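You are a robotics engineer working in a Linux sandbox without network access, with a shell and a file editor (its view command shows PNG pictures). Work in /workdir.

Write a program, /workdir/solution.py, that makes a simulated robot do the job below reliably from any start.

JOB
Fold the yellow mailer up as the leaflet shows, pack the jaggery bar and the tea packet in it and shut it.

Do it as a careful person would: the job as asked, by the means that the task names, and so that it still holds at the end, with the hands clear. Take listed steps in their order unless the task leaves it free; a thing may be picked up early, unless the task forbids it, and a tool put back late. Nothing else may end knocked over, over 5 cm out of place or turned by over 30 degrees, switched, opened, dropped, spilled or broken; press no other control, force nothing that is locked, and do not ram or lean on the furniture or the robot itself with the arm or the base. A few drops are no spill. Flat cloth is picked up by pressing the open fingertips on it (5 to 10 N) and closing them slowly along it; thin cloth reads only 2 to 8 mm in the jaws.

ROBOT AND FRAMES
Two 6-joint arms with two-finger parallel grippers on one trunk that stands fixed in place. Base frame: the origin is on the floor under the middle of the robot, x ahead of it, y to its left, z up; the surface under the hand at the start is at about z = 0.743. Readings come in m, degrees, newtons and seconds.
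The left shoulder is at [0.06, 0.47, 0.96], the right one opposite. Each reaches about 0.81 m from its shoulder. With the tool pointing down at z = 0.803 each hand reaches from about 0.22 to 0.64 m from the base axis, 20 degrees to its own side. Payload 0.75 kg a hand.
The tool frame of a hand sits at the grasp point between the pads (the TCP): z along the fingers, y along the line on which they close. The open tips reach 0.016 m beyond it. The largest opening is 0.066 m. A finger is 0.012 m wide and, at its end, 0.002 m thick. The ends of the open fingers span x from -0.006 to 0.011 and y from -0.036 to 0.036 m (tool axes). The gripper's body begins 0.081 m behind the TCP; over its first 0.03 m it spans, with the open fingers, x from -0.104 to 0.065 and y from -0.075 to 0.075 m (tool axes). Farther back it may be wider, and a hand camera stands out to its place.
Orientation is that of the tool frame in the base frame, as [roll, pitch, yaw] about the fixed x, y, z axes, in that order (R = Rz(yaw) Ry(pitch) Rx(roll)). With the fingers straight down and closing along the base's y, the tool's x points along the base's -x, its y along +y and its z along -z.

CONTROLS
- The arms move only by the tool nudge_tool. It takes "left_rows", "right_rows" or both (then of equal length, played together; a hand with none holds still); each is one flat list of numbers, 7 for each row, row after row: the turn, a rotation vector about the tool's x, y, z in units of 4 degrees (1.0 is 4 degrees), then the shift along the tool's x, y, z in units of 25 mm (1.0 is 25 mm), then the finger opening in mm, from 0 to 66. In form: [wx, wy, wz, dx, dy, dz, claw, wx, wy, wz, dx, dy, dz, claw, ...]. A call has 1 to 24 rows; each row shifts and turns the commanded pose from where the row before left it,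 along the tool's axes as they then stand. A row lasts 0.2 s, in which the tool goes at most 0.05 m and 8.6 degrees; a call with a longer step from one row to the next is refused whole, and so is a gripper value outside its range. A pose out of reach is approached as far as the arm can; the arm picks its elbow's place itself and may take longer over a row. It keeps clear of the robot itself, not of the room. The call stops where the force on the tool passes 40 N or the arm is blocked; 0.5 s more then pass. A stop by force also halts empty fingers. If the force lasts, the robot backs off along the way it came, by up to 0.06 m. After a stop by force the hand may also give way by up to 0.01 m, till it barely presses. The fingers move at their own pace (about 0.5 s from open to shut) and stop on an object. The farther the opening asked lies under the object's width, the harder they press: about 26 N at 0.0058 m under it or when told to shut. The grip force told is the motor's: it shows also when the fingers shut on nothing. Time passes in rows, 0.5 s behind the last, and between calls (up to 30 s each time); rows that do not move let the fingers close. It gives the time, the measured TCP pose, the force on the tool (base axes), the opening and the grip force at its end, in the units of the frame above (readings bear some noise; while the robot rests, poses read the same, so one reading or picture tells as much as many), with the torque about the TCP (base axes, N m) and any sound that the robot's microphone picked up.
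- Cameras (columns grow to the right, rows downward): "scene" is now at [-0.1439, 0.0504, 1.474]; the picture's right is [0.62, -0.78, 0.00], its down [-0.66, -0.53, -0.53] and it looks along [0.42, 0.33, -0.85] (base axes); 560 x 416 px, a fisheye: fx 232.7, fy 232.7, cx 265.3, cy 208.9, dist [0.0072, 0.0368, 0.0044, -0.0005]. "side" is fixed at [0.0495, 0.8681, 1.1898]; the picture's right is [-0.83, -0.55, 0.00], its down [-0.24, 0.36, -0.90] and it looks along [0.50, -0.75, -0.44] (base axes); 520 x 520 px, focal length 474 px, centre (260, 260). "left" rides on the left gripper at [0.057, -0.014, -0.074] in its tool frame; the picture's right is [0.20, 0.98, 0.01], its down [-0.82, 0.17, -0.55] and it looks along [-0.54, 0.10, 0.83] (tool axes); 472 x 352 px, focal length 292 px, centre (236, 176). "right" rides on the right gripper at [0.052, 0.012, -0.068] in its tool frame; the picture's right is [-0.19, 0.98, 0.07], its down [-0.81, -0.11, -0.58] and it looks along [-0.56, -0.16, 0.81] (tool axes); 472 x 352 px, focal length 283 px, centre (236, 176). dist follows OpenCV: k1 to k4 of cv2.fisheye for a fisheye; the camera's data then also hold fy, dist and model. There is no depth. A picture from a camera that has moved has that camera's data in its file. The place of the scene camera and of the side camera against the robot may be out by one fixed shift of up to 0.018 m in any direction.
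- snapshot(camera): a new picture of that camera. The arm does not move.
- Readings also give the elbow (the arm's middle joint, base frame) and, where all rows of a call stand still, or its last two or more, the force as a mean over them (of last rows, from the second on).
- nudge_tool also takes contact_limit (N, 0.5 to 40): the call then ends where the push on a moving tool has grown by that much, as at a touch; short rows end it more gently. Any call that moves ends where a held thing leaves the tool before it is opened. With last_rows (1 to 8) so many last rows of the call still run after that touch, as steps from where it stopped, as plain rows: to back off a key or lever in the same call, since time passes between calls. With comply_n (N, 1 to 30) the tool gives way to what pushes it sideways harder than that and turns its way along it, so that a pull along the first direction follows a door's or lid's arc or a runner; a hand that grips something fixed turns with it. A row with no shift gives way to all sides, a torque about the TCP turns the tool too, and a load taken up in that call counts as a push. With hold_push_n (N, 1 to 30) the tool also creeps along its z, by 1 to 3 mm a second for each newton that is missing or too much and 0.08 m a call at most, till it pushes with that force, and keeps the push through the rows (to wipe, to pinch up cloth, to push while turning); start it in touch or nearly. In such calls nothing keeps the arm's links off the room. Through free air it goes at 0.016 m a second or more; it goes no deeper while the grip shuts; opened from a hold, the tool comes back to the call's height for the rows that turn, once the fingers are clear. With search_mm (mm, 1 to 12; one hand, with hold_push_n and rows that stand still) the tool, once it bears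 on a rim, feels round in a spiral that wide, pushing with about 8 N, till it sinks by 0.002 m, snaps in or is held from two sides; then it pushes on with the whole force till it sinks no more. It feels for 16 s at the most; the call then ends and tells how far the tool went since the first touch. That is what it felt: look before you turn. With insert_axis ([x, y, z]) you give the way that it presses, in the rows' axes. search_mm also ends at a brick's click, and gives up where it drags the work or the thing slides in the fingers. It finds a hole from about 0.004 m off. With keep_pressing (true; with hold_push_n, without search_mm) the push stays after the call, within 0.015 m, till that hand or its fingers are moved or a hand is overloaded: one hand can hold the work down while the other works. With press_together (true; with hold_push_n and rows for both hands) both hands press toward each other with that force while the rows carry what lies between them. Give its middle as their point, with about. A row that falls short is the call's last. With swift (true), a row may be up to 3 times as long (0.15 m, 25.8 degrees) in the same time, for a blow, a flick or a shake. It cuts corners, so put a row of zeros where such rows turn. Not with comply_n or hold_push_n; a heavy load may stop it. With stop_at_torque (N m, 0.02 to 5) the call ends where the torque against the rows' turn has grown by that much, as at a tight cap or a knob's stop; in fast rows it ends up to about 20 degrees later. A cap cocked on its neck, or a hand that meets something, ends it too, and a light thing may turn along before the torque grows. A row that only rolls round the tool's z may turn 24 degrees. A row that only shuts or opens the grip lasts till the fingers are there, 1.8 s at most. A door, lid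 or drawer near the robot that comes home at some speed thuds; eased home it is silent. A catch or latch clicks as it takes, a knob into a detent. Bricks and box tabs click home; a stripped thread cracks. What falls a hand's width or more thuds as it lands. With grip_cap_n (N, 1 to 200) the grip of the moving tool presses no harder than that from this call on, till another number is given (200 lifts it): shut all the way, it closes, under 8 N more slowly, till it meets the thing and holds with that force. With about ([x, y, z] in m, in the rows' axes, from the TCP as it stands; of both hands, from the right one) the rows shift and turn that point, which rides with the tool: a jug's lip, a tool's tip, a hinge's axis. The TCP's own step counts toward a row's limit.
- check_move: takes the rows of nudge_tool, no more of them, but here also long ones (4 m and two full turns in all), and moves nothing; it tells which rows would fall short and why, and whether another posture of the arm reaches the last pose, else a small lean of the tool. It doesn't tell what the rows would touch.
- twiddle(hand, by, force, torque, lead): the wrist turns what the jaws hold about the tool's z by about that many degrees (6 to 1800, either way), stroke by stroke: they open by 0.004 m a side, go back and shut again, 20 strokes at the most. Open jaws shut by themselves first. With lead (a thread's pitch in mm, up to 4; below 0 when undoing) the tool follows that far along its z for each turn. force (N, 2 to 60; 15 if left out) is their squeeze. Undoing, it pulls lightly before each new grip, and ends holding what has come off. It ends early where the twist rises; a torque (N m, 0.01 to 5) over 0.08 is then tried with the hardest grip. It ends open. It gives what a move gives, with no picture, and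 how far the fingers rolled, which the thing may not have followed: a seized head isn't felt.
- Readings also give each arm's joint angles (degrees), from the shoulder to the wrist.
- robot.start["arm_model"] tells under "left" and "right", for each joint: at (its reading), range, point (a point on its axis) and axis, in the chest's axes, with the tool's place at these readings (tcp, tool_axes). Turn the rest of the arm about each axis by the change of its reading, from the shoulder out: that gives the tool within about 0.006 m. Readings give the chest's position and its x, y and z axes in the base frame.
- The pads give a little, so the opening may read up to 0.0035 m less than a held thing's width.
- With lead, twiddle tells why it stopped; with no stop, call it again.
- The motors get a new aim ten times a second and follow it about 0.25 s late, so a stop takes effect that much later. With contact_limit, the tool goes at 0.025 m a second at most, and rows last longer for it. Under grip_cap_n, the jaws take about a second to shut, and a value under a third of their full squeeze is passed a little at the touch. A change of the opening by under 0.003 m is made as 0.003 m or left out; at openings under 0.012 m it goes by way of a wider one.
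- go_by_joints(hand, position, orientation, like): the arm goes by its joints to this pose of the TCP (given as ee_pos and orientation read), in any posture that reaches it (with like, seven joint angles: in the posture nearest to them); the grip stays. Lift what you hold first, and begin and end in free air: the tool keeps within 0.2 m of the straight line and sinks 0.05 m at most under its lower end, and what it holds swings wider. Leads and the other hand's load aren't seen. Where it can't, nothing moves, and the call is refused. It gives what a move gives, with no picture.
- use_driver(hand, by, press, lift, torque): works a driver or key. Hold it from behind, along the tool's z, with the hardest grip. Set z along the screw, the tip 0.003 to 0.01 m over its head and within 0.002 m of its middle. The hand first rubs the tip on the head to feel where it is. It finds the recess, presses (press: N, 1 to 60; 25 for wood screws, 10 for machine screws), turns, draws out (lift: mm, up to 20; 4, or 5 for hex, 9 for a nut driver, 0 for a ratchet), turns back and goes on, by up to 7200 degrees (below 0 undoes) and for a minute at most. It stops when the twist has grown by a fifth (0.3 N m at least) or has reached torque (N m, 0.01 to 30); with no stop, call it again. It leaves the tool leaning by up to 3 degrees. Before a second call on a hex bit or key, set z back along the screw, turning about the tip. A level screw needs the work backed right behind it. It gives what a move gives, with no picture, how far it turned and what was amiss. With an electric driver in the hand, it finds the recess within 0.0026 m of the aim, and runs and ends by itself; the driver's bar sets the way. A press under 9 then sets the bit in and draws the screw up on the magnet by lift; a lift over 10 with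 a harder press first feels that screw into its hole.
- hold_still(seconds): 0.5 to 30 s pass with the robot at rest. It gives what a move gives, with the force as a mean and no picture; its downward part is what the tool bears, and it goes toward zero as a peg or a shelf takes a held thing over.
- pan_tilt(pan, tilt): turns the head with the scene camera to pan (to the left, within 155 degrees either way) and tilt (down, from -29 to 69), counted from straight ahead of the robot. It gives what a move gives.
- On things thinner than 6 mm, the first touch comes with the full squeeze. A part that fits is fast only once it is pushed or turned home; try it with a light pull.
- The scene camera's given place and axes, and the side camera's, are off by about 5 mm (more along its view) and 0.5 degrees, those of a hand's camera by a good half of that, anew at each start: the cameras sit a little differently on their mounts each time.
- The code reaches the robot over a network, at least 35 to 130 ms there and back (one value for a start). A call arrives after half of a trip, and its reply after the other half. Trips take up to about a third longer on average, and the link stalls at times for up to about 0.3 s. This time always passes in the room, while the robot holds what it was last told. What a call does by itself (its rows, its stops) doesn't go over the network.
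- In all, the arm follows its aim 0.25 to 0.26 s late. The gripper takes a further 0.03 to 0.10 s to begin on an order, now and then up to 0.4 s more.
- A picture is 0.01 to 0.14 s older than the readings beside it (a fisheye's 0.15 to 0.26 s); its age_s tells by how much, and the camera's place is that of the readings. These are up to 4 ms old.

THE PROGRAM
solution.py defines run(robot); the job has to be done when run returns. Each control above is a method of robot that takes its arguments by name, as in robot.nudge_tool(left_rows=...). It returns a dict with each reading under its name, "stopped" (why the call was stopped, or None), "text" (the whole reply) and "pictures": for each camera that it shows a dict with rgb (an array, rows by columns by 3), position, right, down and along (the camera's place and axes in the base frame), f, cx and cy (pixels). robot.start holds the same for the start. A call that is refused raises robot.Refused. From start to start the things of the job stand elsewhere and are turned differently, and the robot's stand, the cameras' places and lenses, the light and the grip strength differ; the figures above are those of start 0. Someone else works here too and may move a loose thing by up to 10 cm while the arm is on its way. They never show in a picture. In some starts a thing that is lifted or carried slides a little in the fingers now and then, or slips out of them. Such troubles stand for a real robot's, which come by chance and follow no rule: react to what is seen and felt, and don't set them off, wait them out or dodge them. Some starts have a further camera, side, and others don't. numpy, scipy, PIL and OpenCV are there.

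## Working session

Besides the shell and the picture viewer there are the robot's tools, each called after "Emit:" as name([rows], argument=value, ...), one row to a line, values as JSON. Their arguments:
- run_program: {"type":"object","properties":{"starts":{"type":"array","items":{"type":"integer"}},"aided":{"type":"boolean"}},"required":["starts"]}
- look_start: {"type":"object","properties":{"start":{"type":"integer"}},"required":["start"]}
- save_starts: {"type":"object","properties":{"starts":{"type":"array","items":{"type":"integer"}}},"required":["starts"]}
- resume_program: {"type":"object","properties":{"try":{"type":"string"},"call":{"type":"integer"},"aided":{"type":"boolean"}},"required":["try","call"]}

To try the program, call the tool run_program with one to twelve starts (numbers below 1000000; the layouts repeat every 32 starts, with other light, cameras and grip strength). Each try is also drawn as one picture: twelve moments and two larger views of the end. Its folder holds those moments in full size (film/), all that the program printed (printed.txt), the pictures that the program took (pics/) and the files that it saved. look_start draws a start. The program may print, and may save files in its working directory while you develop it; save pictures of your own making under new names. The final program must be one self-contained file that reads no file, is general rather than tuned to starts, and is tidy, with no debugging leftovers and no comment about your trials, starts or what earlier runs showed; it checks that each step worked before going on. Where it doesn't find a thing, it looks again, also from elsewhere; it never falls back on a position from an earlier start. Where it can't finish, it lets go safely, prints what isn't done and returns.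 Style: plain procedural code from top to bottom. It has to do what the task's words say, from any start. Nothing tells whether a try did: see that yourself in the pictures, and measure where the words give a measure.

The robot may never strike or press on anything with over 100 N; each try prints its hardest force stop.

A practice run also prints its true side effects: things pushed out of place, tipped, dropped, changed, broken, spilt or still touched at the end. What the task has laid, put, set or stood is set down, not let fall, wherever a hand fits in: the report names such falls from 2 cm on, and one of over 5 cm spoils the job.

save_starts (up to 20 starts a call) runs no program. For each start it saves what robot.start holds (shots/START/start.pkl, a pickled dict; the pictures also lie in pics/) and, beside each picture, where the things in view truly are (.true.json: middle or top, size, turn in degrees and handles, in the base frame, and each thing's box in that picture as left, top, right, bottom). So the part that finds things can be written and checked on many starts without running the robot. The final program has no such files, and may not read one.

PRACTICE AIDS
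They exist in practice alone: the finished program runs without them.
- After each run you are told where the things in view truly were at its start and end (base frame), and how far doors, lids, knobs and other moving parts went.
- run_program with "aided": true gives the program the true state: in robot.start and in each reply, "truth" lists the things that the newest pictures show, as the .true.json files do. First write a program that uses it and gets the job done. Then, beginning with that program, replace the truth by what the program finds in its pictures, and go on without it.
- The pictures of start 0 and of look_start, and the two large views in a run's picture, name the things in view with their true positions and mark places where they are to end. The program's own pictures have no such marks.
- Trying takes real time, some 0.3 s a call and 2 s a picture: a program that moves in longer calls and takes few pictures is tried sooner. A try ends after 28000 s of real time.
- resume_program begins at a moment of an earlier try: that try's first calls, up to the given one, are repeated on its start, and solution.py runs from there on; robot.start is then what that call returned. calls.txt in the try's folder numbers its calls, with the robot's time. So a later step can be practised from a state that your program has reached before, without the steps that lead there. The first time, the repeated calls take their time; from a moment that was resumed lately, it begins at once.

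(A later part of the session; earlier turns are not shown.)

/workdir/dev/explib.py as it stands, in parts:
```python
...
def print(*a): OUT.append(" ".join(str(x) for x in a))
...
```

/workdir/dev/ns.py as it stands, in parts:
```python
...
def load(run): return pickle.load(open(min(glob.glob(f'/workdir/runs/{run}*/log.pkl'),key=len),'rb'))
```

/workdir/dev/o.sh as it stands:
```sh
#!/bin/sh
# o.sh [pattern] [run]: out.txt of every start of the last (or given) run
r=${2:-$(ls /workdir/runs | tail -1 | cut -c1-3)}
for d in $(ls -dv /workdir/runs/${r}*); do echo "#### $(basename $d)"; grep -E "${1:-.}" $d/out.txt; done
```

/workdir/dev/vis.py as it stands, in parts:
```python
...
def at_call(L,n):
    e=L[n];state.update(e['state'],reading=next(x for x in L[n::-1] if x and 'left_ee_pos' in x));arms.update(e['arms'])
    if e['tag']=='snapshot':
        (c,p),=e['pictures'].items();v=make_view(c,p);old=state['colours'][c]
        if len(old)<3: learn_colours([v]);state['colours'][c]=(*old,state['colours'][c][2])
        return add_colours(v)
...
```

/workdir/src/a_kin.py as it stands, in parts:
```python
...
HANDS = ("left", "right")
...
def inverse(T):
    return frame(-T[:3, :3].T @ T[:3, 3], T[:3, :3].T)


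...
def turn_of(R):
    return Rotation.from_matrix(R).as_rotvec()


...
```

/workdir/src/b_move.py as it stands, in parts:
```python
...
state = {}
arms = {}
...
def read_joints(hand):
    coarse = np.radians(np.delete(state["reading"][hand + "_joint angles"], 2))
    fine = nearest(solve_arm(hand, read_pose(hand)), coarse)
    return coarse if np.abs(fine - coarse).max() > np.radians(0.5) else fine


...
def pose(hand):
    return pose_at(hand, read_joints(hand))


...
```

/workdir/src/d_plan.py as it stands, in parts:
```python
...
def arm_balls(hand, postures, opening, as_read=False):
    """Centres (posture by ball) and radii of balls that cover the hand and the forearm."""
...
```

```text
truly, at the end (base frame, m): yellow mailer middle [0.326, 0.196, 0.732], turned 18.0 degrees; jaggery bar middle [0.324, 0.211, 0.743], turned 18.0 degrees; yellow mailer inside top [0.324, 0.199, 0.733], turned 18.0 degrees; tea packet middle [0.323, 0.214, 0.764], turned -162.0 degrees; yellow mailer back wall middle [0.307, 0.251, 0.764], turned to 91.1 degrees (shut 90.0, open 0.0); yellow mailer right back ear middle [0.401, 0.254, 0.762], turned to 89.5 degrees (shut 90.0, open 0.0); yellow mailer lid middle [0.323, 0.205, 0.828], turned to 55.3 degrees (shut 90.0, open 0.0); yellow mailer right lid wing middle [0.401, 0.216, 0.809], turned to 98.2 degrees (shut 90.0, open 0.0); yellow mailer right wall top middle [0.411, 0.224, 0.797], turned to 80.6 degrees (shut 90.0, open 0.0); yellow mailer right inner wall middle [0.408, 0.222, 0.766], turned to 98.6 degrees (shut 90.0, open 0.0); yellow mailer right outer wall middle [0.414, 0.225, 0.764], turned to 89.7 degrees (shut 90.0, open 0.0); yellow mailer left back ear middle [0.23, 0.198, 0.762], turned to 89.5 degrees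 (shut 90.0, open 0.0); yellow mailer right front ear middle [0.421, 0.193, 0.762], turned to 89.5 degrees (shut 90.0, open 0.0); yellow mailer left lid wing middle [0.248, 0.166, 0.809], turned to 89.0 degrees (shut 90.0, open 0.0); yellow mailer left wall top middle [0.24, 0.168, 0.797], turned to 79.8 degrees (shut 90.0, open 0.0); yellow mailer tuck flap middle [0.344, 0.139, 0.879], turned to -6.1 degrees (shut 90.0, open 0.0)
truly, parts that move: yellow mailer right inner wall turns from 90 (shut) to 0 (open) degrees: 0 at the start, 0 to 109.3 on the way, 98.6 at the end; yellow mailer right back ear turns from 90 (shut) to 0 (open) degrees: 0 at the start, -44.8 to 172 on the way, 89.5 at the end; yellow mailer right wall top turns from 90 (shut) to 0 (open) degrees: 0 at the start, -0.3 to 98.1 on the way, 80.6 at the end; yellow mailer right lid wing turns from 90 (shut) to 0 (open) degrees: 0 at the start, 0 to 172 on the way, 98.2 at the end; yellow mailer right outer wall turns from 90 (shut) to 0 (open) degrees: -0 at the start, -0 to 90.4 on the way, 89.7 at the end; yellow mailer left back ear turns from 90 (shut) to 0 (open) degrees: 0 at the start, -40.1 to 172 on the way, 89.5 at the end; yellow mailer left wall top turns from 90 (shut) to 0 (open) degrees: 0 at the start, 0 to 97.6 on the way, 79.8 at the end; yellow mailer left outer wall turns from 90 (shut) to 0 (open) degrees: -0 at the start, -0 to 90.4 on the way, 89.7 at the end
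Trouble in shutting the lid: the lid does not stay shut
Trouble in shutting the lid: the lid does not stay shut

start 139: the program ran to its end; ended at 986 s after 475 calls; force stops 0; side effects: none; picture: runs/063_start139/film.png
truly, at the start (base frame, m): yellow mailer middle [0.337, 0.105, 0.735], turned -109.0 degrees; jaggery bar middle [0.402, -0.205, 0.747], turned 39.0 degrees; yellow mailer inside top [0.341, 0.104, 0.737], turned -109.0 degrees; tea packet middle [0.438, -0.292, 0.747], turned 54.0 degrees; parcel tray middle [0.42, -0.254, 0.74], turned 27.0 degrees; yellow mailer front wall middle [0.251, 0.134, 0.735], turned to 0.0 degrees (shut 90.0, open 0.0); yellow mailer right front ear middle [0.214, 0.024, 0.735], turned to -0.0 degrees (shut 90.0, open 0.0); yellow mailer right outer wall middle [0.297, -0.014, 0.735], turned to -0.0 degrees (shut 90.0, open 0.0); yellow mailer right inner wall middle [0.274, -0.082, 0.735], turned to 0.0 degrees (shut 90.0, open 0.0); yellow mailer right wall top middle [0.285, -0.048, 0.735], turned to 0.0 degrees (shut 90.0, open 0.0); yellow mailer back wall middle [0.424, 0.075, 0.735], turned to -0.0 degrees (shut 90.0, open 0.0); yellow mailer right back ear middle [0.385, -0.034, 0.735], turned to 0.0 degrees (shut 90.0, open 0.0); yellow mailer left front ear middle [0.29, 0.244, 0.735], turned to -0.0 degrees (shut 90.0, open 0.0); yellow mailer right lid wing middle [0.475, -0.054, 0.735], turned to 0.0 degrees (shut 90.0, open 0.0); yellow mailer left outer wall middle [0.378, 0.224, 0.735], turned to -0.0 degrees (shut 90.0, open 0.0); yellow mailer left wall top middle [0.39, 0.258, 0.735], turned to 0.0 degrees (shut 90.0, open 0.0)
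truly, at the end (base frame, m): yellow mailer middle [0.36, 0.054, 0.735], turned 1.0 degrees; jaggery bar middle [0.36, 0.069, 0.746], turned -180.0 degrees; yellow mailer inside top [0.36, 0.058, 0.737], turned 1.0 degrees; tea packet middle [0.361, 0.073, 0.765], turned 180.0 degrees; parcel tray middle [0.42, -0.254, 0.74], turned 27.0 degrees; napkin middle [0.621, -0.433, 0.757], its own corners [[0.621, -0.414, 0.734], [0.613, -0.533, 0.742], [0.65, -0.548, 0.734], [0.694, -0.314, 0.734]], 30% lying open; yellow mailer back wall middle [0.359, 0.112, 0.768], turned to 91.2 degrees (shut 90.0, open 0.0); yellow mailer left back ear middle [0.27, 0.084, 0.766], turned to 89.5 degrees (shut 90.0, open 0.0); yellow mailer right back ear middle [0.45, 0.087, 0.766], turned to 89.5 degrees (shut 90.0, open 0.0); yellow mailer lid middle [0.36, 0.054, 0.798], turned to 91.1 degrees (shut 90.0, open 0.0); yellow mailer left wall top middle [0.27, 0.052, 0.801], turned to 79.6 degrees (shut 90.0, open 0.0)
truly, parts that move: yellow mailer front wall turns from 90 (shut) to 0 (open) degrees: 0 at the start, 0 to 103.6 on the way, 89.2 at the end; yellow mailer right front ear turns from 90 (shut) to 0 (open) degrees: -0 at the start, -0 to 172 on the way, 89.5 at the end; yellow mailer right outer wall turns from 90 (shut) to 0 (open) degrees: -0 at the start, -0 to 90.4 on the way, 89.6 at the end; yellow mailer right inner wall turns from 90 (shut) to 0 (open) degrees: 0 at the start, 0 to 108.9 on the way, 98.5 at the end; yellow mailer right wall top turns from 90 (shut) to 0 (open) degrees: 0 at the start, -0.6 to 98.1 on the way, 80.8 at the end; yellow mailer back wall turns from 90 (shut) to 0 (open) degrees: -0 at the start, -0 to 152.3 on the way, 91.2 at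 the end; yellow mailer right back ear turns from 90 (shut) to 0 (open) degrees: 0 at the start, -45.3 to 172 on the way, 89.5 at the end; yellow mailer left front ear turns from 90 (shut) to 0 (open) degrees: -0 at the start, -0 to 172 on the way, 89.5 at the end
Trouble in shutting the lid: the lid does not stay shut
Trouble in shutting the lid: the lid does not stay shut

start 140: the program ran to its end; ended at 777 s after 406 calls; force stops 0; side effects: none; picture: runs/063_start140/film.png
truly, at the start (base frame, m): yellow mailer middle [0.37, 0.143, 0.739], turned -87.0 degrees; jaggery bar middle [0.396, -0.236, 0.751], turned 175.0 degrees; yellow mailer inside top [0.374, 0.143, 0.74], turned -87.0 degrees; tea packet middle [0.497, -0.241, 0.752], turned 70.0 degrees; yellow mailer front wall middle [0.279, 0.137, 0.739], turned to 0.0 degrees (shut 90.0, open 0.0); yellow mailer left front ear middle [0.273, 0.253, 0.739], turned to -0.0 degrees (shut 90.0, open 0.0); yellow mailer right front ear middle [0.287, 0.021, 0.739], turned to -0.0 degrees (shut 90.0, open 0.0); yellow mailer left outer wall middle [0.362, 0.268, 0.739], turned to -0.0 degrees (shut 90.0, open 0.0); yellow mailer right outer wall middle [0.378, 0.017, 0.739], turned to -0.0 degrees (shut 90.0, open 0.0); yellow mailer back wall middle [0.462, 0.148, 0.739], turned to -0.0 degrees (shut 90.0, open 0.0); yellow mailer left wall top middle [0.36, 0.304, 0.739], turned to 0.0 degrees (shut 90.0, open 0.0); yellow mailer right wall top middle [0.38, -0.019, 0.739], turned to 0.0 degrees (shut 90.0, open 0.0); parcel tray middle [0.44, -0.239, 0.743], turned -95.0 degrees; yellow mailer left back ear middle [0.453, 0.264, 0.739], turned to 0.0 degrees (shut 90.0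, open 0.0); yellow mailer right back ear middle [0.467, 0.032, 0.739], turned to 0.0 degrees (shut 90.0, open 0.0); yellow mailer left inner wall middle [0.358, 0.339, 0.739], turned to 0.0 degrees (shut 90.0, open 0.0)
truly, at the end (base frame, m): yellow mailer middle [0.358, 0.053, 0.739], turned -1.0 degrees; jaggery bar middle [0.396, -0.236, 0.751], turned 175.0 degrees; yellow mailer inside top [0.358, 0.057, 0.74], turned -1.0 degrees; tea packet middle [0.497, -0.241, 0.752], turned 70.0 degrees; parcel tray middle [0.44, -0.239, 0.743], turned -95.0 degrees; yellow mailer front wall middle [0.358, -0.006, 0.771], turned to 90.3 degrees (shut 90.0, open 0.0); yellow mailer right front ear middle [0.448, 0.019, 0.77], turned to 89.5 degrees (shut 90.0, open 0.0); yellow mailer left front ear middle [0.268, 0.021, 0.77], turned to 89.5 degrees (shut 90.0, open 0.0); yellow mailer right wall top middle [0.448, 0.052, 0.804], turned to 80.4 degrees (shut 90.0, open 0.0); yellow mailer right inner wall middle [0.445, 0.052, 0.773], turned to 98.9 degrees (shut 90.0, open 0.0); yellow mailer right outer wall middle [0.452, 0.052, 0.771], turned to 89.6 degrees (shut 90.0, open 0.0); yellow mailer left inner wall middle [0.272, 0.054, 0.773], turned to 99.4 degrees (shut 90.0, open 0.0); yellow mailer left wall top middle [0.268, 0.054, 0.804], turned to 79.8 degrees (shut 90.0, open 0.0); napkin middle [0.659, -0.405, 0.76], its own corners [[0.658, -0.386, 0.738], [0.656, -0.506, 0.745], [0.694, -0.519, 0.738], [0.725, -0.283, 0.738]], 30% lying open; yellow mailer left outer wall middle [0.265, 0.054, 0.771], turned to 89.7 degrees (shut 90.0, open 0.0); yellow mailer right back ear middle [0.449, 0.085, 0.77], turned to 89.5 degrees (shut 90.0, open 0.0)
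truly, parts that move: yellow mailer front wall turns from 90 (shut) to 0 (open) degrees: 0 at the start, 0 to 101.8 on the way, 90.3 at the end; yellow mailer left front ear turns from 90 (shut) to 0 (open) degrees: -0 at the start, -0 to 172 on the way, 89.5 at the end; yellow mailer right front ear turns from 90 (shut) to 0 (open) degrees: -0 at the start, -0 to 172 on the way, 89.5 at the end; yellow mailer left outer wall turns from 90 (shut) to 0 (open) degrees: -0 at the start, -0.2 to 90.4 on the way, 89.7 at the end; yellow mailer right outer wall turns from 90 (shut) to 0 (open) degrees: -0 at the start, -0 to 90.4 on the way, 89.6 at the end; yellow mailer back wall turns from 90 (shut) to 0 (open) degrees: -0 at the start, -0 to 152 on the way, 89.4 at the end; yellow mailer left wall top turns from 90 (shut) to 0 (open) degrees: 0 at the start, 0 to 97.8 on the way, 79.8 at the end; yellow mailer right wall top turns from 90 (shut) to 0 (open) degrees: 0 at the start, -0.5 to 98.2 on the way, 80.4 at the end
Trouble in packing the jaggery bar and the tea packet: the jaggery bar has been moved
Trouble in packing the jaggery bar and the tea packet: the jaggery bar has been moved

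start 141: the program ran to its end; ended at 992 s after 493 calls; force stops 1, the hardest at 40 N; side effects: none; picture: runs/063_start141/film.png
truly, at the start (base frame, m): yellow mailer middle [0.283, 0.037, 0.739], turned -95.0 degrees; jaggery bar middle [0.353, -0.371, 0.752], turned 44.0 degrees; yellow mailer inside top [0.287, 0.037, 0.74], turned -95.0 degrees; tea packet middle [0.322, -0.287, 0.751], turned -142.0 degrees; parcel tray middle [0.335, -0.323, 0.743], turned 30.0 degrees; yellow mailer right inner wall middle [0.265, -0.159, 0.739], turned to 0.0 degrees (shut 90.0, open 0.0); yellow mailer right outer wall middle [0.271, -0.088, 0.739], turned to -0.0 degrees (shut 90.0, open 0.0); yellow mailer back wall middle [0.374, 0.029, 0.739], turned to -0.0 degrees (shut 90.0, open 0.0); yellow mailer front wall middle [0.192, 0.045, 0.739], turned to 0.0 degrees (shut 90.0, open 0.0); yellow mailer right back ear middle [0.362, -0.087, 0.739], turned to 0.0 degrees (shut 90.0, open 0.0); yellow mailer right wall top middle [0.268, -0.124, 0.739], turned to 0.0 degrees (shut 90.0, open 0.0); yellow mailer left outer wall middle [0.295, 0.162, 0.739], turned to -0.0 degrees (shut 90.0, open 0.0); yellow mailer left back ear middle [0.383, 0.144, 0.739], turned to 0.0 degrees (shut 90.0, open 0.0); yellow mailer lid middle [0.464, 0.02, 0.739], turned to -0.0 degrees (shut 90.0, open 0.0); yellow mailer right lid wing middle [0.454, -0.085, 0.739], turned to 0.0 degrees (shut 90.0, open 0.0); yellow mailer left front ear middle [0.204, 0.161, 0.739], turned to -0.0 degrees (shut 90.0, open 0.0)
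truly, at the end (base frame, m): yellow mailer middle [0.359, 0.051, 0.739], turned 1.0 degrees; jaggery bar middle [0.358, 0.068, 0.751], turned -179.0 degrees; yellow mailer inside top [0.359, 0.055, 0.74], turned 1.0 degrees; tea packet middle [0.36, 0.069, 0.772], turned 1.0 degrees; napkin middle [0.472, -0.56, 0.76], its own corners [[0.475, -0.541, 0.738], [0.45, -0.658, 0.746], [0.485, -0.678, 0.738], [0.561, -0.453, 0.738]], 30% lying open; parcel tray middle [0.335, -0.323, 0.743], turned 30.0 degrees; yellow mailer back wall middle [0.358, 0.109, 0.772], turned to 91.2 degrees (shut 90.0, open 0.0); yellow mailer left back ear middle [0.269, 0.081, 0.77], turned to 89.5 degrees (shut 90.0, open 0.0); yellow mailer right back ear middle [0.449, 0.084, 0.77], turned to 89.5 degrees (shut 90.0, open 0.0); yellow mailer lid middle [0.359, 0.051, 0.802], turned to 91.1 degrees (shut 90.0, open 0.0)
truly, parts that move: yellow mailer right inner wall turns from 90 (shut) to 0 (open) degrees: 0 at the start, 0 to 108.8 on the way, 99 at the end; yellow mailer right outer wall turns from 90 (shut) to 0 (open) degrees: -0 at the start, -0 to 90.4 on the way, 89.7 at the end; yellow mailer back wall turns from 90 (shut) to 0 (open) degrees: -0 at the start, -0 to 152.5 on the way, 91.2 at the end; yellow mailer front wall turns from 90 (shut) to 0 (open) degrees: 0 at the start, 0 to 102.9 on the way, 89.2 at the end; yellow mailer right back ear turns from 90 (shut) to 0 (open) degrees: 0 at the start, -45.9 to 172 on the way, 89.5 at the end; yellow mailer right wall top turns from 90 (shut) to 0 (open) degrees: 0 at the start, -0.6 to 97.7 on the way, 80.3 at the end; yellow mailer left outer wall turns from 90 (shut) to 0 (open) degrees: -0 at the start, -0.2 to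 90.4 on the way, 89.7 at the end; yellow mailer left back ear turns from 90 (shut) to 0 (open) degrees: 0 at the start, -40.4 to 172 on the way, 89.5 at the end
Trouble in raising the front wall: stopped in row 20 (left hand): the force on the tool passed its limit at 40 N (the readings are from after the stop); the commanded pose is now the measured one
Trouble in shutting the lid: the lid does not stay shut
Trouble in shutting the lid: the lid does not stay shut

start 142: the program ran to its end; ended at 941 s after 504 calls; force stops 3, the hardest at 44 N; side effects: tea mailer lid is still touched; tea mailer flap is still touched; picture: runs/063_start142/film.png
truly, at the start (base frame, m): yellow mailer middle [0.312, 0.184, 0.748], turned -99.0 degrees; jaggery bar middle [0.378, -0.187, 0.76], turned -34.0 degrees; yellow mailer inside top [0.316, 0.184, 0.75], turned -99.0 degrees; tea packet middle [0.355, -0.254, 0.761], turned -28.0 degrees; parcel tray middle [0.367, -0.233, 0.752], turned -28.0 degrees; yellow mailer right inner wall middle [0.281, -0.01, 0.748], turned to 0.0 degrees (shut 90.0, open 0.0); yellow mailer right wall top middle [0.286, 0.025, 0.748], turned to 0.0 degrees (shut 90.0, open 0.0); yellow mailer back wall middle [0.403, 0.17, 0.748], turned to -0.0 degrees (shut 90.0, open 0.0); yellow mailer left back ear middle [0.42, 0.285, 0.748], turned to 0.0 degrees (shut 90.0, open 0.0); yellow mailer left outer wall middle [0.333, 0.309, 0.748], turned to -0.0 degrees (shut 90.0, open 0.0); yellow mailer right back ear middle [0.383, 0.055, 0.748], turned to 0.0 degrees (shut 90.0, open 0.0); yellow mailer left wall top middle [0.339, 0.344, 0.748], turned to 0.0 degrees (shut 90.0, open 0.0); yellow mailer right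 outer wall middle [0.292, 0.06, 0.748], turned to -0.0 degrees (shut 90.0, open 0.0); yellow mailer front wall middle [0.222, 0.199, 0.748], turned to 0.0 degrees (shut 90.0, open 0.0); yellow mailer left front ear middle [0.242, 0.314, 0.748], turned to -0.0 degrees (shut 90.0, open 0.0); yellow mailer lid middle [0.491, 0.155, 0.748], turned to -0.0 degrees (shut 90.0, open 0.0)
truly, at the end (base frame, m): yellow mailer middle [0.375, 0.055, 0.748], turned -8.0 degrees; jaggery bar middle [0.377, 0.074, 0.759], turned -7.0 degrees; yellow mailer inside top [0.376, 0.059, 0.75], turned -8.0 degrees; tea packet middle [0.376, 0.076, 0.779], turned -8.0 degrees; yellow mailer lid middle [0.378, 0.076, 0.858], turned to 38.6 degrees (shut 90.0, open 0.0); yellow mailer tuck flap middle [0.369, 0.014, 0.913], turned to 28.0 degrees (shut 90.0, open 0.0); yellow mailer left lid wing middle [0.297, 0.069, 0.843], turned to 97.0 degrees (shut 90.0, open 0.0); yellow mailer right lid wing middle [0.454, 0.046, 0.843], turned to 96.2 degrees (shut 90.0, open 0.0); yellow mailer left wall top middle [0.286, 0.068, 0.814], turned to 79.9 degrees (shut 90.0, open 0.0); yellow mailer back wall middle [0.383, 0.113, 0.781], turned to 90.8 degrees (shut 90.0, open 0.0); yellow mailer right wall top middle [0.464, 0.042, 0.814], turned to 80.3 degrees (shut 90.0, open 0.0); yellow mailer front wall middle [0.367, -0.004, 0.781], turned to 89.5 degrees (shut 90.0, open 0.0); yellow mailer left inner wall middle [0.289, 0.067, 0.783], turned to 99.3 degrees (shut 90.0, open 0.0); yellow mailer right inner wall middle [0.46, 0.043, 0.782], turned to 98.9 degrees (shut 90.0, open 0.0); yellow mailer left back ear middle [0.29, 0.099, 0.779], turned to 89.5 degrees (shut 90.0, open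 0.0); yellow mailer left outer wall middle [0.282, 0.068, 0.781], turned to 89.7 degrees (shut 90.0, open 0.0)
truly, parts that move: yellow mailer right inner wall turns from 90 (shut) to 0 (open) degrees: 0 at the start, 0 to 109.5 on the way, 98.9 at the end; yellow mailer right wall top turns from 90 (shut) to 0 (open) degrees: 0 at the start, -0.4 to 98.2 on the way, 80.3 at the end; yellow mailer back wall turns from 90 (shut) to 0 (open) degrees: -0 at the start, -0 to 152 on the way, 90.8 at the end; yellow mailer left back ear turns from 90 (shut) to 0 (open) degrees: 0 at the start, -39.3 to 172 on the way, 89.5 at the end; yellow mailer left outer wall turns from 90 (shut) to 0 (open) degrees: -0 at the start, -0.2 to 90.4 on the way, 89.7 at the end; yellow mailer right back ear turns from 90 (shut) to 0 (open) degrees: 0 at the start, -44.2 to 172 on the way, 89.5 at the end; yellow mailer left wall top turns from 90 (shut) to 0 (open) degrees: 0 at the start, 0 to 95.4 on the way, 79.9 at the end; yellow mailer right outer wall turns from 90 (shut) to 0 (open) degrees: -0 at the start, -0 to 90.4 on the way, 89.7 at the end
Trouble in shutting the lid: stopped in row 3 (left hand): the force on the tool passed its limit at 44 N (the readings are from after the stop); the commanded pose is now the measured one
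Trouble in shutting the lid: stopped in row 2 (left hand): the force on the tool passed its limit at 43 N (the readings are from after the stop); the commanded pose is now the measured one

start 143: the program ran to its end; ended at 935 s after 497 calls; force stops 0; side effects: none; picture: runs/063_start143/film.png
truly, at the start (base frame, m): yellow mailer middle [0.371, 0.241, 0.735], turned -92.0 degrees; jaggery bar middle [0.489, -0.216, 0.747], turned 135.0 degrees; yellow mailer inside top [0.375, 0.241, 0.736], turned -92.0 degrees; tea packet middle [0.415, -0.279, 0.748], turned 62.0 degrees; yellow mailer right outer wall middle [0.365, 0.115, 0.735], turned to -0.0 degrees (shut 90.0, open 0.0); yellow mailer back wall middle [0.462, 0.237, 0.735], turned to -0.0 degrees (shut 90.0, open 0.0); yellow mailer right back ear middle [0.456, 0.121, 0.735], turned to 0.0 degrees (shut 90.0, open 0.0); yellow mailer front wall middle [0.28, 0.245, 0.735], turned to 0.0 degrees (shut 90.0, open 0.0); yellow mailer right wall top middle [0.364, 0.079, 0.735], turned to 0.0 degrees (shut 90.0, open 0.0); yellow mailer right front ear middle [0.276, 0.129, 0.735], turned to -0.0 degrees (shut 90.0, open 0.0); yellow mailer right inner wall middle [0.362, 0.044, 0.735], turned to 0.0 degrees (shut 90.0, open 0.0); yellow mailer left outer wall middle [0.376, 0.367, 0.735], turned to -0.0 degrees (shut 90.0, open 0.0); yellow mailer lid middle [0.552, 0.233, 0.735], turned to -0.0 degrees (shut 90.0, open 0.0); yellow mailer right lid wing middle [0.548, 0.127, 0.735], turned to 0.0 degrees (shut 90.0, open 0.0); yellow mailer left back ear middle [0.466, 0.353, 0.735], turned to 0.0 degrees (shut 90.0, open 0.0); yellow mailer left front ear middle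 [0.286, 0.361, 0.735], turned to -0.0 degrees (shut 90.0, open 0.0)
truly, at the end (base frame, m): yellow mailer middle [0.363, 0.054, 0.735], turned 1.0 degrees; jaggery bar middle [0.363, 0.071, 0.746], turned -179.0 degrees; yellow mailer inside top [0.363, 0.058, 0.736], turned 1.0 degrees; tea packet middle [0.365, 0.075, 0.766], turned -179.0 degrees; parcel tray middle [0.454, -0.25, 0.739], turned 135.0 degrees; yellow mailer back wall middle [0.362, 0.112, 0.767], turned to 91.2 degrees (shut 90.0, open 0.0); napkin middle [0.698, -0.351, 0.756], its own corners [[0.697, -0.333, 0.734], [0.697, -0.452, 0.742], [0.735, -0.464, 0.734], [0.763, -0.228, 0.734]], 30% lying open; yellow mailer left back ear middle [0.272, 0.085, 0.765], turned to 89.5 degrees (shut 90.0, open 0.0); yellow mailer right back ear middle [0.452, 0.087, 0.765], turned to 89.5 degrees (shut 90.0, open 0.0); yellow mailer lid middle [0.363, 0.054, 0.797], turned to 91.1 degrees (shut 90.0, open 0.0); yellow mailer left wall top middle [0.272, 0.053, 0.8], turned to 79.2 degrees (shut 90.0, open 0.0)
truly, parts that move: yellow mailer right outer wall turns from 90 (shut) to 0 (open) degrees: -0 at the start, -0 to 90.4 on the way, 89.7 at the end; yellow mailer back wall turns from 90 (shut) to 0 (open) degrees: -0 at the start, -0 to 151.7 on the way, 91.2 at the end; yellow mailer right back ear turns from 90 (shut) to 0 (open) degrees: 0 at the start, -43.1 to 172 on the way, 89.5 at the end; yellow mailer front wall turns from 90 (shut) to 0 (open) degrees: 0 at the start, 0 to 103.1 on the way, 88 at the end; yellow mailer right wall top turns from 90 (shut) to 0 (open) degrees: 0 at the start, -0.5 to 97.9 on the way, 79.9 at the end; yellow mailer right front ear turns from 90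 (shut) to 0 (open) degrees: -0 at the start, -0 to 172 on the way, 89.5 at the end; yellow mailer right inner wall turns from 90 (shut) to 0 (open) degrees: 0 at the start, 0 to 109.8 on the way, 99.4 at the end; yellow mailer left outer wall turns from 90 (shut) to 0 (open) degrees: -0 at the start, -0.2 to 90.4 on the way, 89.7 at the end
Trouble in shutting the lid: the lid does not stay shut
Trouble in shutting the lid: the lid does not stay shut

start 144: the program ran to its end; ended at 889 s after 463 calls; force stops 0; side effects: none; picture: runs/063_start144/film.png
truly, at the start (base frame, m): yellow mailer middle [0.286, 0.027, 0.732], turned -62.0 degrees; jaggery bar middle [0.322, -0.387, 0.744], turned -22.0 degrees; yellow mailer inside top [0.29, 0.029, 0.733], turned -62.0 degrees; tea packet middle [0.382, -0.294, 0.745], turned 151.0 degrees; parcel tray middle [0.35, -0.348, 0.736], turned -24.0 degrees; napkin middle [0.505, -0.523, 0.753], its own corners [[0.507, -0.504, 0.731], [0.487, -0.622, 0.738], [0.522, -0.64, 0.731], [0.589, -0.412, 0.731]], 30% lying open; yellow mailer front wall middle [0.206, -0.015, 0.732], turned to 0.0 degrees (shut 90.0, open 0.0); yellow mailer back wall middle [0.368, 0.07, 0.732], turned to -0.0 degrees (shut 90.0, open 0.0); yellow mailer right outer wall middle [0.345, -0.084, 0.732], turned to -0.0 degrees (shut 90.0, open 0.0); yellow mailer right front ear middle [0.26, -0.117, 0.732], turned to -0.0 degrees (shut 90.0, open 0.0); yellow mailer right back ear middle [0.42, -0.034, 0.732], turned to 0.0 degrees (shut 90.0, open 0.0); yellow mailer right wall top middle [0.361, -0.116, 0.732], turned to 0.0 degrees (shut 90.0, open 0.0); yellow mailer left outer wall middle [0.228, 0.139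, 0.732], turned to -0.0 degrees (shut 90.0, open 0.0); yellow mailer right inner wall middle [0.378, -0.147, 0.732], turned to 0.0 degrees (shut 90.0, open 0.0); yellow mailer left back ear middle [0.313, 0.172, 0.732], turned to 0.0 degrees (shut 90.0, open 0.0); yellow mailer left wall top middle [0.211, 0.171, 0.732], turned to 0.0 degrees (shut 90.0, open 0.0)
truly, at the end (base frame, m): yellow mailer middle [0.359, 0.056, 0.732], turned -1.0 degrees; jaggery bar middle [0.363, 0.072, 0.743], turned 1.0 degrees; yellow mailer inside top [0.359, 0.06, 0.733], turned -1.0 degrees; tea packet middle [0.357, 0.073, 0.764], turned -178.0 degrees; parcel tray middle [0.35, -0.348, 0.736], turned -24.0 degrees; napkin middle [0.505, -0.523, 0.753], its own corners [[0.507, -0.504, 0.731], [0.487, -0.622, 0.738], [0.522, -0.64, 0.731], [0.589, -0.412, 0.731]], 30% lying open; yellow mailer back wall middle [0.359, 0.115, 0.764], turned to 91.2 degrees (shut 90.0, open 0.0); yellow mailer left back ear middle [0.269, 0.089, 0.762], turned to 89.5 degrees (shut 90.0, open 0.0); yellow mailer right back ear middle [0.449, 0.087, 0.762], turned to 89.5 degrees (shut 90.0, open 0.0); yellow mailer lid middle [0.359, 0.056, 0.794], turned to 91.1 degrees (shut 90.0, open 0.0); yellow mailer left wall top middle [0.269, 0.057, 0.797], turned to 77.4 degrees (shut 90.0, open 0.0); yellow mailer left lid wing middle [0.282, 0.058, 0.771], turned to 103.2 degrees (shut 90.0, open 0.0)
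truly, parts that move: yellow mailer front wall turns from 90 (shut) to 0 (open) degrees: 0 at the start, 0 to 102.8 on the way, 87.9 at the end; yellow mailer back wall turns from 90 (shut) to 0 (open) degrees: -0 at the start, -0 to 151.8 on the way, 91.2 at the end; yellow mailer right outer wall turns from 90 (shut) to 0 (open) degrees: -0 at the start, -0 to 90.4 on the way, 89.7 at the end; yellow mailer right front ear turns from 90 (shut) to 0 (open) degrees: -0 at the start, -0 to 172 on the way, 89.5 at the end; yellow mailer right back ear turns from 90 (shut) to 0 (open) degrees: 0 at the start, -43.6 to 172 on the way, 89.5 at the end; yellow mailer right wall top turns from 90 (shut) to 0 (open) degrees: 0 at the start, -0.5 to 98.1 on the way, 80 at the end; yellow mailer left outer wall turns from 90 (shut) to 0 (open) degrees: -0 at the start, -0.2 to 90.4 on the way, 89.7 at the end; yellow mailer right inner wall turns from 90 (shut) to 0 (open) degrees: 0 at the start, -0.2 to 110 on the way, 99.3 at the end
The mailer is folded, packed and shut.

start 145: the program ran to its end; ended at 963 s after 484 calls; force stops 0; side effects: none; picture: runs/063_start145/film.png
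truly, at the start (base frame, m): yellow mailer middle [0.356, 0.093, 0.74], turned -79.0 degrees; jaggery bar middle [0.399, -0.267, 0.752], turned -132.0 degrees; yellow mailer inside top [0.36, 0.094, 0.742], turned -79.0 degrees; tea packet middle [0.394, -0.362, 0.753], turned -2.0 degrees; parcel tray middle [0.403, -0.309, 0.745], turned 168.0 degrees; yellow mailer right inner wall middle [0.395, -0.1, 0.74], turned to 0.0 degrees (shut 90.0, open 0.0); yellow mailer front wall middle [0.267, 0.075, 0.74], turned to 0.0 degrees (shut 90.0, open 0.0); yellow mailer right front ear middle [0.291, -0.039, 0.74], turned to -0.0 degrees (shut 90.0, open 0.0); yellow mailer right wall top middle [0.388, -0.065, 0.74], turned to 0.0 degrees (shut 90.0, open 0.0); yellow mailer right outer wall middle [0.381, -0.03, 0.74], turned to -0.0 degrees (shut 90.0, open 0.0); yellow mailer left front ear middle [0.245, 0.189, 0.74], turned to -0.0 degrees (shut 90.0, open 0.0); yellow mailer left outer wall middle [0.331, 0.217, 0.74], turned to -0.0 degrees (shut 90.0, open 0.0); yellow mailer back wall middle [0.446, 0.111, 0.74], turned to -0.0 degrees (shut 90.0, open 0.0); yellow mailer right back ear middle [0.468, -0.003, 0.74], turned to 0.0 degrees (shut 90.0, open 0.0); yellow mailer left wall top middle [0.324, 0.252, 0.74], turned to 0.0 degrees (shut 90.0, open 0.0); yellow mailer left back ear middle [0.422, 0.225, 0.74], turned to 0.0 degrees (shut 90.0, open 0.0)
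truly, at the end (base frame, m): yellow mailer middle [0.366, 0.049, 0.74], turned 0.0 degrees; jaggery bar middle [0.364, 0.067, 0.751], turned 0.0 degrees; yellow mailer inside top [0.366, 0.053, 0.742], turned 0.0 degrees; tea packet middle [0.368, 0.068, 0.771], turned 1.0 degrees; parcel tray middle [0.403, -0.309, 0.745], turned 168.0 degrees; napkin middle [0.541, -0.491, 0.762], its own corners [[0.543, -0.473, 0.739], [0.523, -0.59, 0.747], [0.558, -0.609, 0.739], [0.626, -0.381, 0.739]], 30% lying open; yellow mailer back wall middle [0.366, 0.107, 0.773], turned to 91.2 degrees (shut 90.0, open 0.0); yellow mailer left back ear middle [0.276, 0.081, 0.771], turned to 89.5 degrees (shut 90.0, open 0.0); yellow mailer right back ear middle [0.456, 0.082, 0.771], turned to 89.5 degrees (shut 90.0, open 0.0); yellow mailer lid middle [0.366, 0.049, 0.803], turned to 91.1 degrees (shut 90.0, open 0.0); yellow mailer left wall top middle [0.276, 0.049, 0.806], turned to 79.0 degrees (shut 90.0, open 0.0)
truly, parts that move: yellow mailer right inner wall turns from 90 (shut) to 0 (open) degrees: 0 at the start, 0 to 110 on the way, 99.3 at the end; yellow mailer front wall turns from 90 (shut) to 0 (open) degrees: 0 at the start, 0 to 103 on the way, 87.5 at the end; yellow mailer right front ear turns from 90 (shut) to 0 (open) degrees: -0 at the start, -0 to 172 on the way, 89.5 at the end; yellow mailer right wall top turns from 90 (shut) to 0 (open) degrees: 0 at the start, -0.5 to 98.1 on the way, 80 at the end; yellow mailer right outer wall turns from 90 (shut) to 0 (open) degrees: -0 at the start, -0 to 90.4 on the way, 89.7 at the end; yellow mailer left front ear turns from 90 (shut) to 0 (open) degrees: -0 at the start, -0 to 172 on the way, 89.5 at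 the end; yellow mailer left outer wall turns from 90 (shut) to 0 (open) degrees: -0 at the start, -0.2 to 90.4 on the way, 89.7 at the end; yellow mailer back wall turns from 90 (shut) to 0 (open) degrees: -0 at the start, -0 to 151.9 on the way, 91.2 at the end
Trouble in shutting the lid: the lid does not stay shut
Trouble in shutting the lid: the lid does not stay shut
```

```bash
cd /workdir; cp -r src bak/src_063; for s in 136 138 142 139 144; do echo "## $s"; sed -n '/step 7/,$p' runs/063_start$s/out.txt | cut -c1-200 | head -13; done; echo '## 128';  sed -n '/step 5/,$p' runs/063_start128/out.txt | cut -c1-170 | head -24;  echo '## 140';  sed -n '/step 6/,$p' runs/063_start140/out.txt | cut -c1-150 | head -12; dev/o.sh '^lid |gave|wrong|no clear' | tr '\n' ' ' | cut -c1-1500
```

```text
## 136
== 414 step 7 t 828
417 look 0.7 lid:-21
place [300 80] 83 room 8
420 look 0.8 M[0 -3 0]
424 held w2.0 l[-59 30 38]f[-2 -1 1] M[15 15 -14]
439 half l[-3 0 138]f[4 3 2] r[-47 -1 73]f[-2 1 19] M[-2 1 1] lid=40
!! 443 stopped in row 1 (left hand): the force on the tool passed its limit at 45 N (the readings are from after the shut_lid:1890 tuck_in:1861 settle:335 lid=34 tuck=67
== 448 step 7 t 890 lid=17 tuck=64
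451 look 0.7 lid:17 tuck:63
461 half l[-3 -1 139]f[4 4 2] r[-48 0 73]f[-2 3 19] M[-2 1 1] lid=40
467 look 0.7 M[-2 -3 -1] lid:36 lid=33 tuck=72
!! 468 stopped in row 2 (left hand): the force on the tool passed its limit at 47 N (the readings are from after the shut_lid:1890 tuck_in:1863 work:1104 move_together:322 tuck=65
== 473 step 7 t 932 lid=18
## 138
== 432 step 7 t 814
435 look 0.8 lid:-21
place [385. 90.] 116 room 7
tight 5
442 held w2.0 l[-59 -26 36]f[0 3 12] M[48 -27 25]
456 half l[-5 1 137]f[5 1 3] r[-47 0 73]f[-5 11 19] M[1 -2 0] lid=42
462 look 0.9 lid:38 B=91 lid=38 tuck=54
464 steered l[-38 -12 134]f[10 0 5] r[-40 7 127]f[-14 8 1] M[34 9 0] lid=56 tuck=-21
465 tucked l[-56 -12 103]f[17 1 6] r[-52 8 90]f[-12 -4 -1] M[36 8 0] lid=74 tuck=-38
468 pressed l[-69 -10 82]f[16 0 25] M[38 6 -1] t2 lid=88 tuck=-49
472 look 0.7 M[5 0 1] lid:42 lid=55 tuck=-5
lid 53.47200237153613 55.3
!! 480 the lid does not stay shut shut_lid:1901
## 142
== 420 step 7 t 800
423 look 0.8 lid:-20
place [345 65] 83 room 8
426 look 0.9 M[1 -3 0]
431 held w1.9 l[-59 33 37]f[0 -1 14] M[11 8 -8]
434 look 0.8 M[-1 -2 -1]
444 half l[-4 3 138]f[3 4 3] r[-48 0 73]f[-3 3 20] lid=41
450 look 0.8 lid:40 lid=38 tuck=57
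!! 452 stopped in row 3 (left hand): the force on the tool passed its limit at 44 N (the readings are from after the shut_lid:1890 tuck_in:1864 work:1104 move_together:322 tuck=59
== 457 step 7 t 864 lid=18
460 look 0.8 lid:19 tuck:58
472 half l[-5 3 136]f[5 3 2] r[-50 1 73]f[0 1 19] M[0 -2 0] lid=42
478 look 0.7 lid:35 lid=33 tuck=63
## 139
== 410 step 7 t 817
413 look 0.8 lid:-20
place [360 50] 90 room 8
421 half l[-5 1 136]f[5 4 2] r[-49 -1 73]f[-3 5 18] lid=41
424 look 0.9 lid:41 B=91 lid=39 tuck=64
426 steered l[-4 2 135]f[5 4 1] r[-37 -2 114]f[-8 4 3] lid=42 tuck=115
427 tucked l[-28 1 107]f[5 3 3] r[-53 1 81]f[-1 -2 1] M[4 -1 0] lid=66 tuck=109
430 pressed l[-35 2 69]f[3 1 14] M[3 -1 0] lid=91 tuck=88
434 look 0.9 lid:81
lid 82.23767679004314 91.1
!! 441 the lid does not stay shut shut_lid:1901
== 442 step 7 t 898
443 look 0.8 lid:81 tuck:94
## 144
== 431 step 7 t 809
434 look 0.8 lid:-20
place [360 50] 90 room 8
442 half l[-6 4 136]f[3 4 2] r[-48 0 71]f[-6 7 23] M[1 -2 -1] lid=42
446 look 0.8 lid:44 B=91
448 steered l[-7 4 134]f[5 2 2] r[-38 0 114]f[-7 3 2] M[2 -2 0] lid=43 tuck=115
449 tucked l[-29 4 107]f[5 2 3] r[-53 5 80]f[-2 -1 2] M[4 -3 0] lid=66 tuck=111
452 pressed l[-36 4 69]f[4 2 16] M[4 -3 0] F=88 lid=91 tuck=88
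456 look 0.8 lid:80
lid 91.26753103584946 91.1
end 8 t 889
## 128
== 343 step 5 t 664
344 look 0.8 lid:0
place [380 150] -5 room 8
351 held w1.9 l[-59 30 37]f[0 0 4] M[24 -34 176]
363 held w1.9 r[-59 -9 37]f[-4 -6 3]
367 tuck l[22 61 157]f[-5 0 4] M[3 -1 0] lid=2 tuck=123 Lw=-6
371 look 0.9 lid:1
376 ploughed l[49 57 116]f[-6 3 1] M[0 -3 -1] lid=-2 tuck=60 Lw=132
378 flap shut w5.6 l[57 55 117]f[5 1 -3] M[0 -2 -1] lid=0 Lw=172
384 look 0.9 lid:-29 lid=-24
389 ploughed r[106 -79 109]f[-2 -19 3] M[-3 17 -4] t2 Rw=37
391 flap shut w0.0 r[98 -59 109]f[-2 -9 2] M[-3 6 -3]
!! 391 a flap did not fold fold_lid_flaps:1747 fold_flap:1622
== 396 step 5 t 774 lid=-20 Lw=104 Rw=29
399 look 0.8 lid:-19 tuck:59
place [380 150] -5 room 8
405 held w1.9 l[-58 30 38]f[1 -1 2] M[11 -16 13]
413 look 0.9 M[-1 -3 0]
417 held w1.9 r[-59 -8 36]f[-3 -6 3]
422 ploughed l[67 58 116]f[-5 1 3] M[0 -3 0] Lw=136
424 flap shut w6.7 l[75 56 114]f[3 1 0] M[0 -3 0] Lw=172
430 look 0.7 M[-10 -7 -2] lid:-19 lid=-18
!! 430 a pose is out of the right arm's reach fold_lid_flaps:1747 fold_flap:1615 approach:1086 travel:536
== 435 step 5 t 856 lid=-22 Lw=104
## 140
== 360 step 6 t 691 lid=-19 Lw=103 Rw=99
place [360 50] 90 room 8
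371 held w2.0 l[-59 -27 39]f[10 5 5] M[-33 -106 95]
found 0.24 [-1.9 -0.1 -0.4 -0.7]
grasp 0 7
overlap 0.58
!! 381 the jaggery bar has been moved pack_goods:1843 pack:1802
== 384 step 6 t 738
place [360 50] 90 room 8
found 0.2 [-2.1 0.9 0.5 -1.3]
grasp 0 7
overlap 0.59
#### 063_start128 wrong branch True right [57.9 36.8 95.1 -38.8 -0.1 23.3] [53.4 34.8 107.7 104.9 16.2 -125.] #### 063_start136 #### 063_start138 lid 53.47200237153613 55.3 lid 54.01219375637464 55.3 lid 41.54862764944134 55.3 #### 063_start139 gave way lid 82.23767679004314 91.1 lid 82.30702548626525 91.1 lid 82.54133343932233 91.1 #### 063_start140 wrong branch True left [13.6 15.4 96.4 -76.5 -0.3 19.5] [-2.1 -9.7 128.1 -0.5 62.5 -3.9] #### 063_start141 gave way gave way lid 81.83555441315416 91.1 lid 82.27858020864609 91.1 lid 81.20795363595298 91.1 #### 063_start142 wrong branch True right [54.3 34.7 101.8 33.4 0.7 -41.3] [53.3 32.7 111.4 -22.1 -10.2 17.9] #### 063_start143 lid 82.59699018576691 91.1 lid 82.12478464817474 91.1 lid 83.19833233760352 91.1 #### 063_start144 lid 91.26753103584946 91.1 #### 063_start145 gave way lid 81.12354280675719 91.1 lid 81.53754927171109 91.1 lid 81.47936797327054 91.1 
```

```bash
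cd /workdir/dev; python3 - <<'E'
from vis import *
import pickle,glob
for d,r in (('136',range(438,446)),('136',range(464,470)),('142',range(448,454))):
    L=pickle.load(open('/workdir/runs/063_start'+d+'/log.pkl','rb'))
    for i in r:
        e=L[i]
        if e['tag']=='snapshot': continue
        at_call(L,i);B=inverse(state['box'])
        (a,ra),(b,rb)=[arm_balls(h,read_joints(h),66) for h in HANDS];D=np.linalg.norm(a[0][:,None]-b[0],axis=2)-ra[:,None]-rb
        print(d,i,*[f"{h[0]}{(B@pose(h))[:3,3].round()} f{np.round(e[h+'_ft_force'])} q{np.degrees(read_joints(h))[3:].round()}" for h in HANDS],D.min().round(),np.unravel_index(D.argmin(),D.shape))
        if e['stopped']: print([l[:330] for l in e['text'].split('\n') if ':' not in l[:25] or 'stop' in l])
E
```

```text
136 438 l[115.   2. 143.] f[-1.  0. -3.] q[  86.   70. -152.] r[-49.  -1.  73.] f[-2. -4. 20.] q[ 134.   30. -157.] 178.0 (np.int64(5), np.int64(0))
136 439 l[ -4.   0. 138.] f[-2.  4.  2.] q[  74.   40. -115.] r[-49.  -1.  73.] f[-1. -2. 19.] q[ 134.   30. -157.] 73.0 (np.int64(5), np.int64(1))
136 440 l[ -1.  -3. 138.] f[-2. 19. 16.] q[  74.   40. -114.] r[-73.  -6. 137.] f[ -5. -26.  -3.] q[  99.   20. -122.] 72.0 (np.int64(5), np.int64(0))
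136 441 l[ -0.  -4. 139.] f[-4. 25. 18.] q[  74.   40. -114.] r[-72.  -6. 138.] f[ -4. -28.  -8.] q[  98.   20. -121.] 71.0 (np.int64(5), np.int64(0))
136 442 l[  1.  -4. 140.] f[-5. 30. 20.] q[  73.   41. -114.] r[-70.  -7. 140.] f[ -2. -31. -10.] q[  98.   20. -121.] 71.0 (np.int64(5), np.int64(0))
136 443 l[  2.  -4. 142.] f[-1.  3.  2.] q[  73.   41. -114.] r[-68.  -8. 142.] f[-0. -1.  0.] q[  99.   21. -122.] 71.0 (np.int64(5), np.int64(0))
["right joints allow a turn about the tool's z of: [290.0, -50.0]", 'stops so far: 1, the hardest at 45 N', 'stopped in row 1 (left hand): the force on the tool passed its limit at 45 N (the readings are from after the stop); the commanded pose is now the measured one']
136 444 l[  2.  -4. 142.] f[-1.  2.  2.] q[  73.   41. -114.] r[-68.  -8. 142.] f[-0. -1. -1.] q[  99.   21. -122.] 71.0 (np.int64(5), np.int64(0))
136 445 l[ 61.  -4. 202.] f[ 4. -2. -1.] q[  61.   51. -105.] r[-68.  -8. 142.] f[-1.  0. -0.] q[  99.   21. -122.] 142.0 (np.int64(5), np.int64(0))
136 464 l[  0.  -5. 141.] f[-5. 26. 18.] q[  72.   41. -113.] r[-70.  -6. 138.] f[ -0. -25. -10.] q[  99.   21. -123.] 70.0 (np.int64(5), np.int64(0))
136 465 l[  1.  -5. 141.] f[-5. 29. 20.] q[  72.   41. -112.] r[-69.  -7. 139.] f[  3. -27. -11.] q[ 100.   22. -124.] 70.0 (np.int64(5), np.int64(0))
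136 466 l[  1.  -5. 142.] f[-5. 30. 21.] q[  72.   41. -112.] r[-69.  -7. 139.] f[  2. -30. -13.] q[ 100.   21. -123.] 70.0 (np.int64(5), np.int64(0))
136 468 l[  7.  -4. 142.] f[0. 0. 0.] q[  72.   41. -112.] r[-63.  -4. 139.] f[-0. -1. -1.] q[ 100.   21. -123.] 71.0 (np.int64(5), np.int64(0))
["left joints allow a turn about the tool's z of: [60.0, -280.0]", 'stops so far: 2, the hardest at 47 N', 'stopped in row 2 (left hand): the force on the tool passed its limit at 47 N (the readings are from after the stop); the commanded pose is now the measured one']
136 469 l[  7.  -4. 142.] f[-0.  1.  2.] q[  72.   41. -112.] r[-63.  -4. 139.] f[-1. -1.  0.] q[ 100.   21. -123.] 71.0 (np.int64(5), np.int64(0))
142 448 l[  3.  -5. 141.] f[-6. 28. 18.] q[  66.   43. -106.] r[-69.  -8. 146.] f[ -1. -32.  -4.] q[  95.   26. -116.] 71.0 (np.int64(5), np.int64(0))
142 449 l[  4.  -5. 142.] f[-4. 30. 20.] q[  66.   43. -106.] r[-67.  -8. 148.] f[  0. -35.  -6.] q[  96.   26. -117.] 71.0 (np.int64(5), np.int64(0))
142 451 l[  4.  -0. 142.] f[-9. 31. 21.] q[  66.   43. -106.] r[-68.  -2. 148.] f[  0. -34.  -6.] q[  96.   26. -117.] 71.0 (np.int64(5), np.int64(0))
142 452 l[  6.  -2. 142.] f[-1.  2.  1.] q[  66.   43. -106.] r[-65.  -4. 147.] f[ 3.  2. -1.] q[  96.   27. -117.] 71.0 (np.int64(5), np.int64(0))
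["right joints allow a turn about the tool's z of: [290.0, -60.0]", 'stops so far: 1, the hardest at 44 N', 'stopped in row 3 (left hand): the force on the tool passed its limit at 44 N (the readings are from after the stop); the commanded pose is now the measured one']
142 453 l[  6.  -2. 142.] f[-0.  1.  1.] q[  66.   43. -106.] r[-66.  -4. 146.] f[ 2.  2. -1.] q[  96.   27. -117.] 71.0 (np.int64(5), np.int64(0))
```

```bash
cd /workdir/dev; python3 - <<'E'
from vis import *
import pickle,glob
for d in ('128','140','142'):
    L=pickle.load(open('/workdir/runs/063_start'+d+'/log.pkl','rb'))
    k=next(i for i,e in enumerate(L) if 'out of reach' in e['text'])
    for i in range(k-1,k+5):
        e=L[i]
        if e['tag']=='snapshot': continue
        at_call(L,i);h='left' if d=='140' else 'right';D=inverse(arms[h]['goal'])@pose(h)
        print(d,i,'miss',(pose(h)-arms[h]['goal'])[:3,3].round(),np.degrees(turn_of(D[:3,:3])).round(),np.degrees(read_joints(h)).round(),np.degrees(arms[h]['q']).round())
        if i==k: print([l[:330] for l in e['text'].split('\n') if 'reach' in l])
E
```

```text
128 142 miss [55. 41. 36.] [16. -0.  0.] [ 58.  37.  95. -39.  -0.  23.] [  53.   35.  108.  105.   16. -125.]
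["right hand out of reach, approached as far as the arm can: row 10 (row 10: the arm can't take that pose from this posture; short by 0.008 m and 1.0 degrees)"]
128 143 miss [ 2. -1.  8.] [ 0. -0. -0.] [  53.   34.  108.  103.   16. -123.] [  53.   35.  108.  105.   16. -125.]
128 145 miss [ 1. -2.  5.] [ 0. -0. -0.] [  53.   38.  108.  114.   17. -135.] [  53.   39.  107.  113.   17. -134.]
128 146 miss [0. 0. 3.] [-0. -0.  0.] [  53.   38.  107.  112.   18. -133.] [  53.   39.  107.  113.   17. -134.]
140 304 miss [-1.  0.  1.] [0. 0. 0.] [  38.   54.   49. -168.  -98.   29.] [  38.   55.   48. -168.  -98.   29.]
140 305 miss [ 2. -9.  4.] [ 0. -2.  1.] [ 14.  15.  96. -76.  -0.  20.] [ 13.  15.  97. -65.   1.   9.]
["left hand out of reach, approached as far as the arm can: row 24 (row 24: the arm can't take that pose from this posture; short by 0.006 m and 2.0 degrees)"]
140 306 miss [-1.  1.  4.] [ 0. -1. -0.] [ -2. -11. 129.  -0.  62.  -4.] [ -2. -10. 128.  -0.  63.  -4.]
140 307 miss [-2.  1.  4.] [ 0. -1. -1.] [ -3. -11. 129.  -0.  62.  -4.] [ -2. -10. 128.  -0.  63.  -4.]
140 309 miss [-2.  1.  4.] [ 0. -1. -1.] [ -3. -11. 129.  -0.  62.  -4.] [ -2. -10. 128.  -0.  63.  -4.]
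142 131 miss [23. 23. 11.] [ 3.  3. -5.] [ 54.  35. 102.  33.   1. -41.] [ 53.  33. 111. -22. -10.  18.]
["right hand out of reach, approached as far as the arm can: row 11 (row 11: the arm can't take that pose from this posture; short by 0.009 m and 1.0 degrees)"]
142 132 miss [1. 1. 9.] [ 0. -1.  0.] [ 53.  32. 112. -21. -10.  18.] [ 53.  33. 111. -22. -10.  18.]
142 134 miss [1. 1. 6.] [-0. -0.  0.] [ 53.  36. 111. -19. -13.  14.] [ 53.  37. 111. -17. -13.  13.]
142 135 miss [2. 1. 4.] [ 0. -1.  0.] [ 53.  36. 111. -17. -13.  13.] [ 53.  37. 111. -17. -13.  13.]
```

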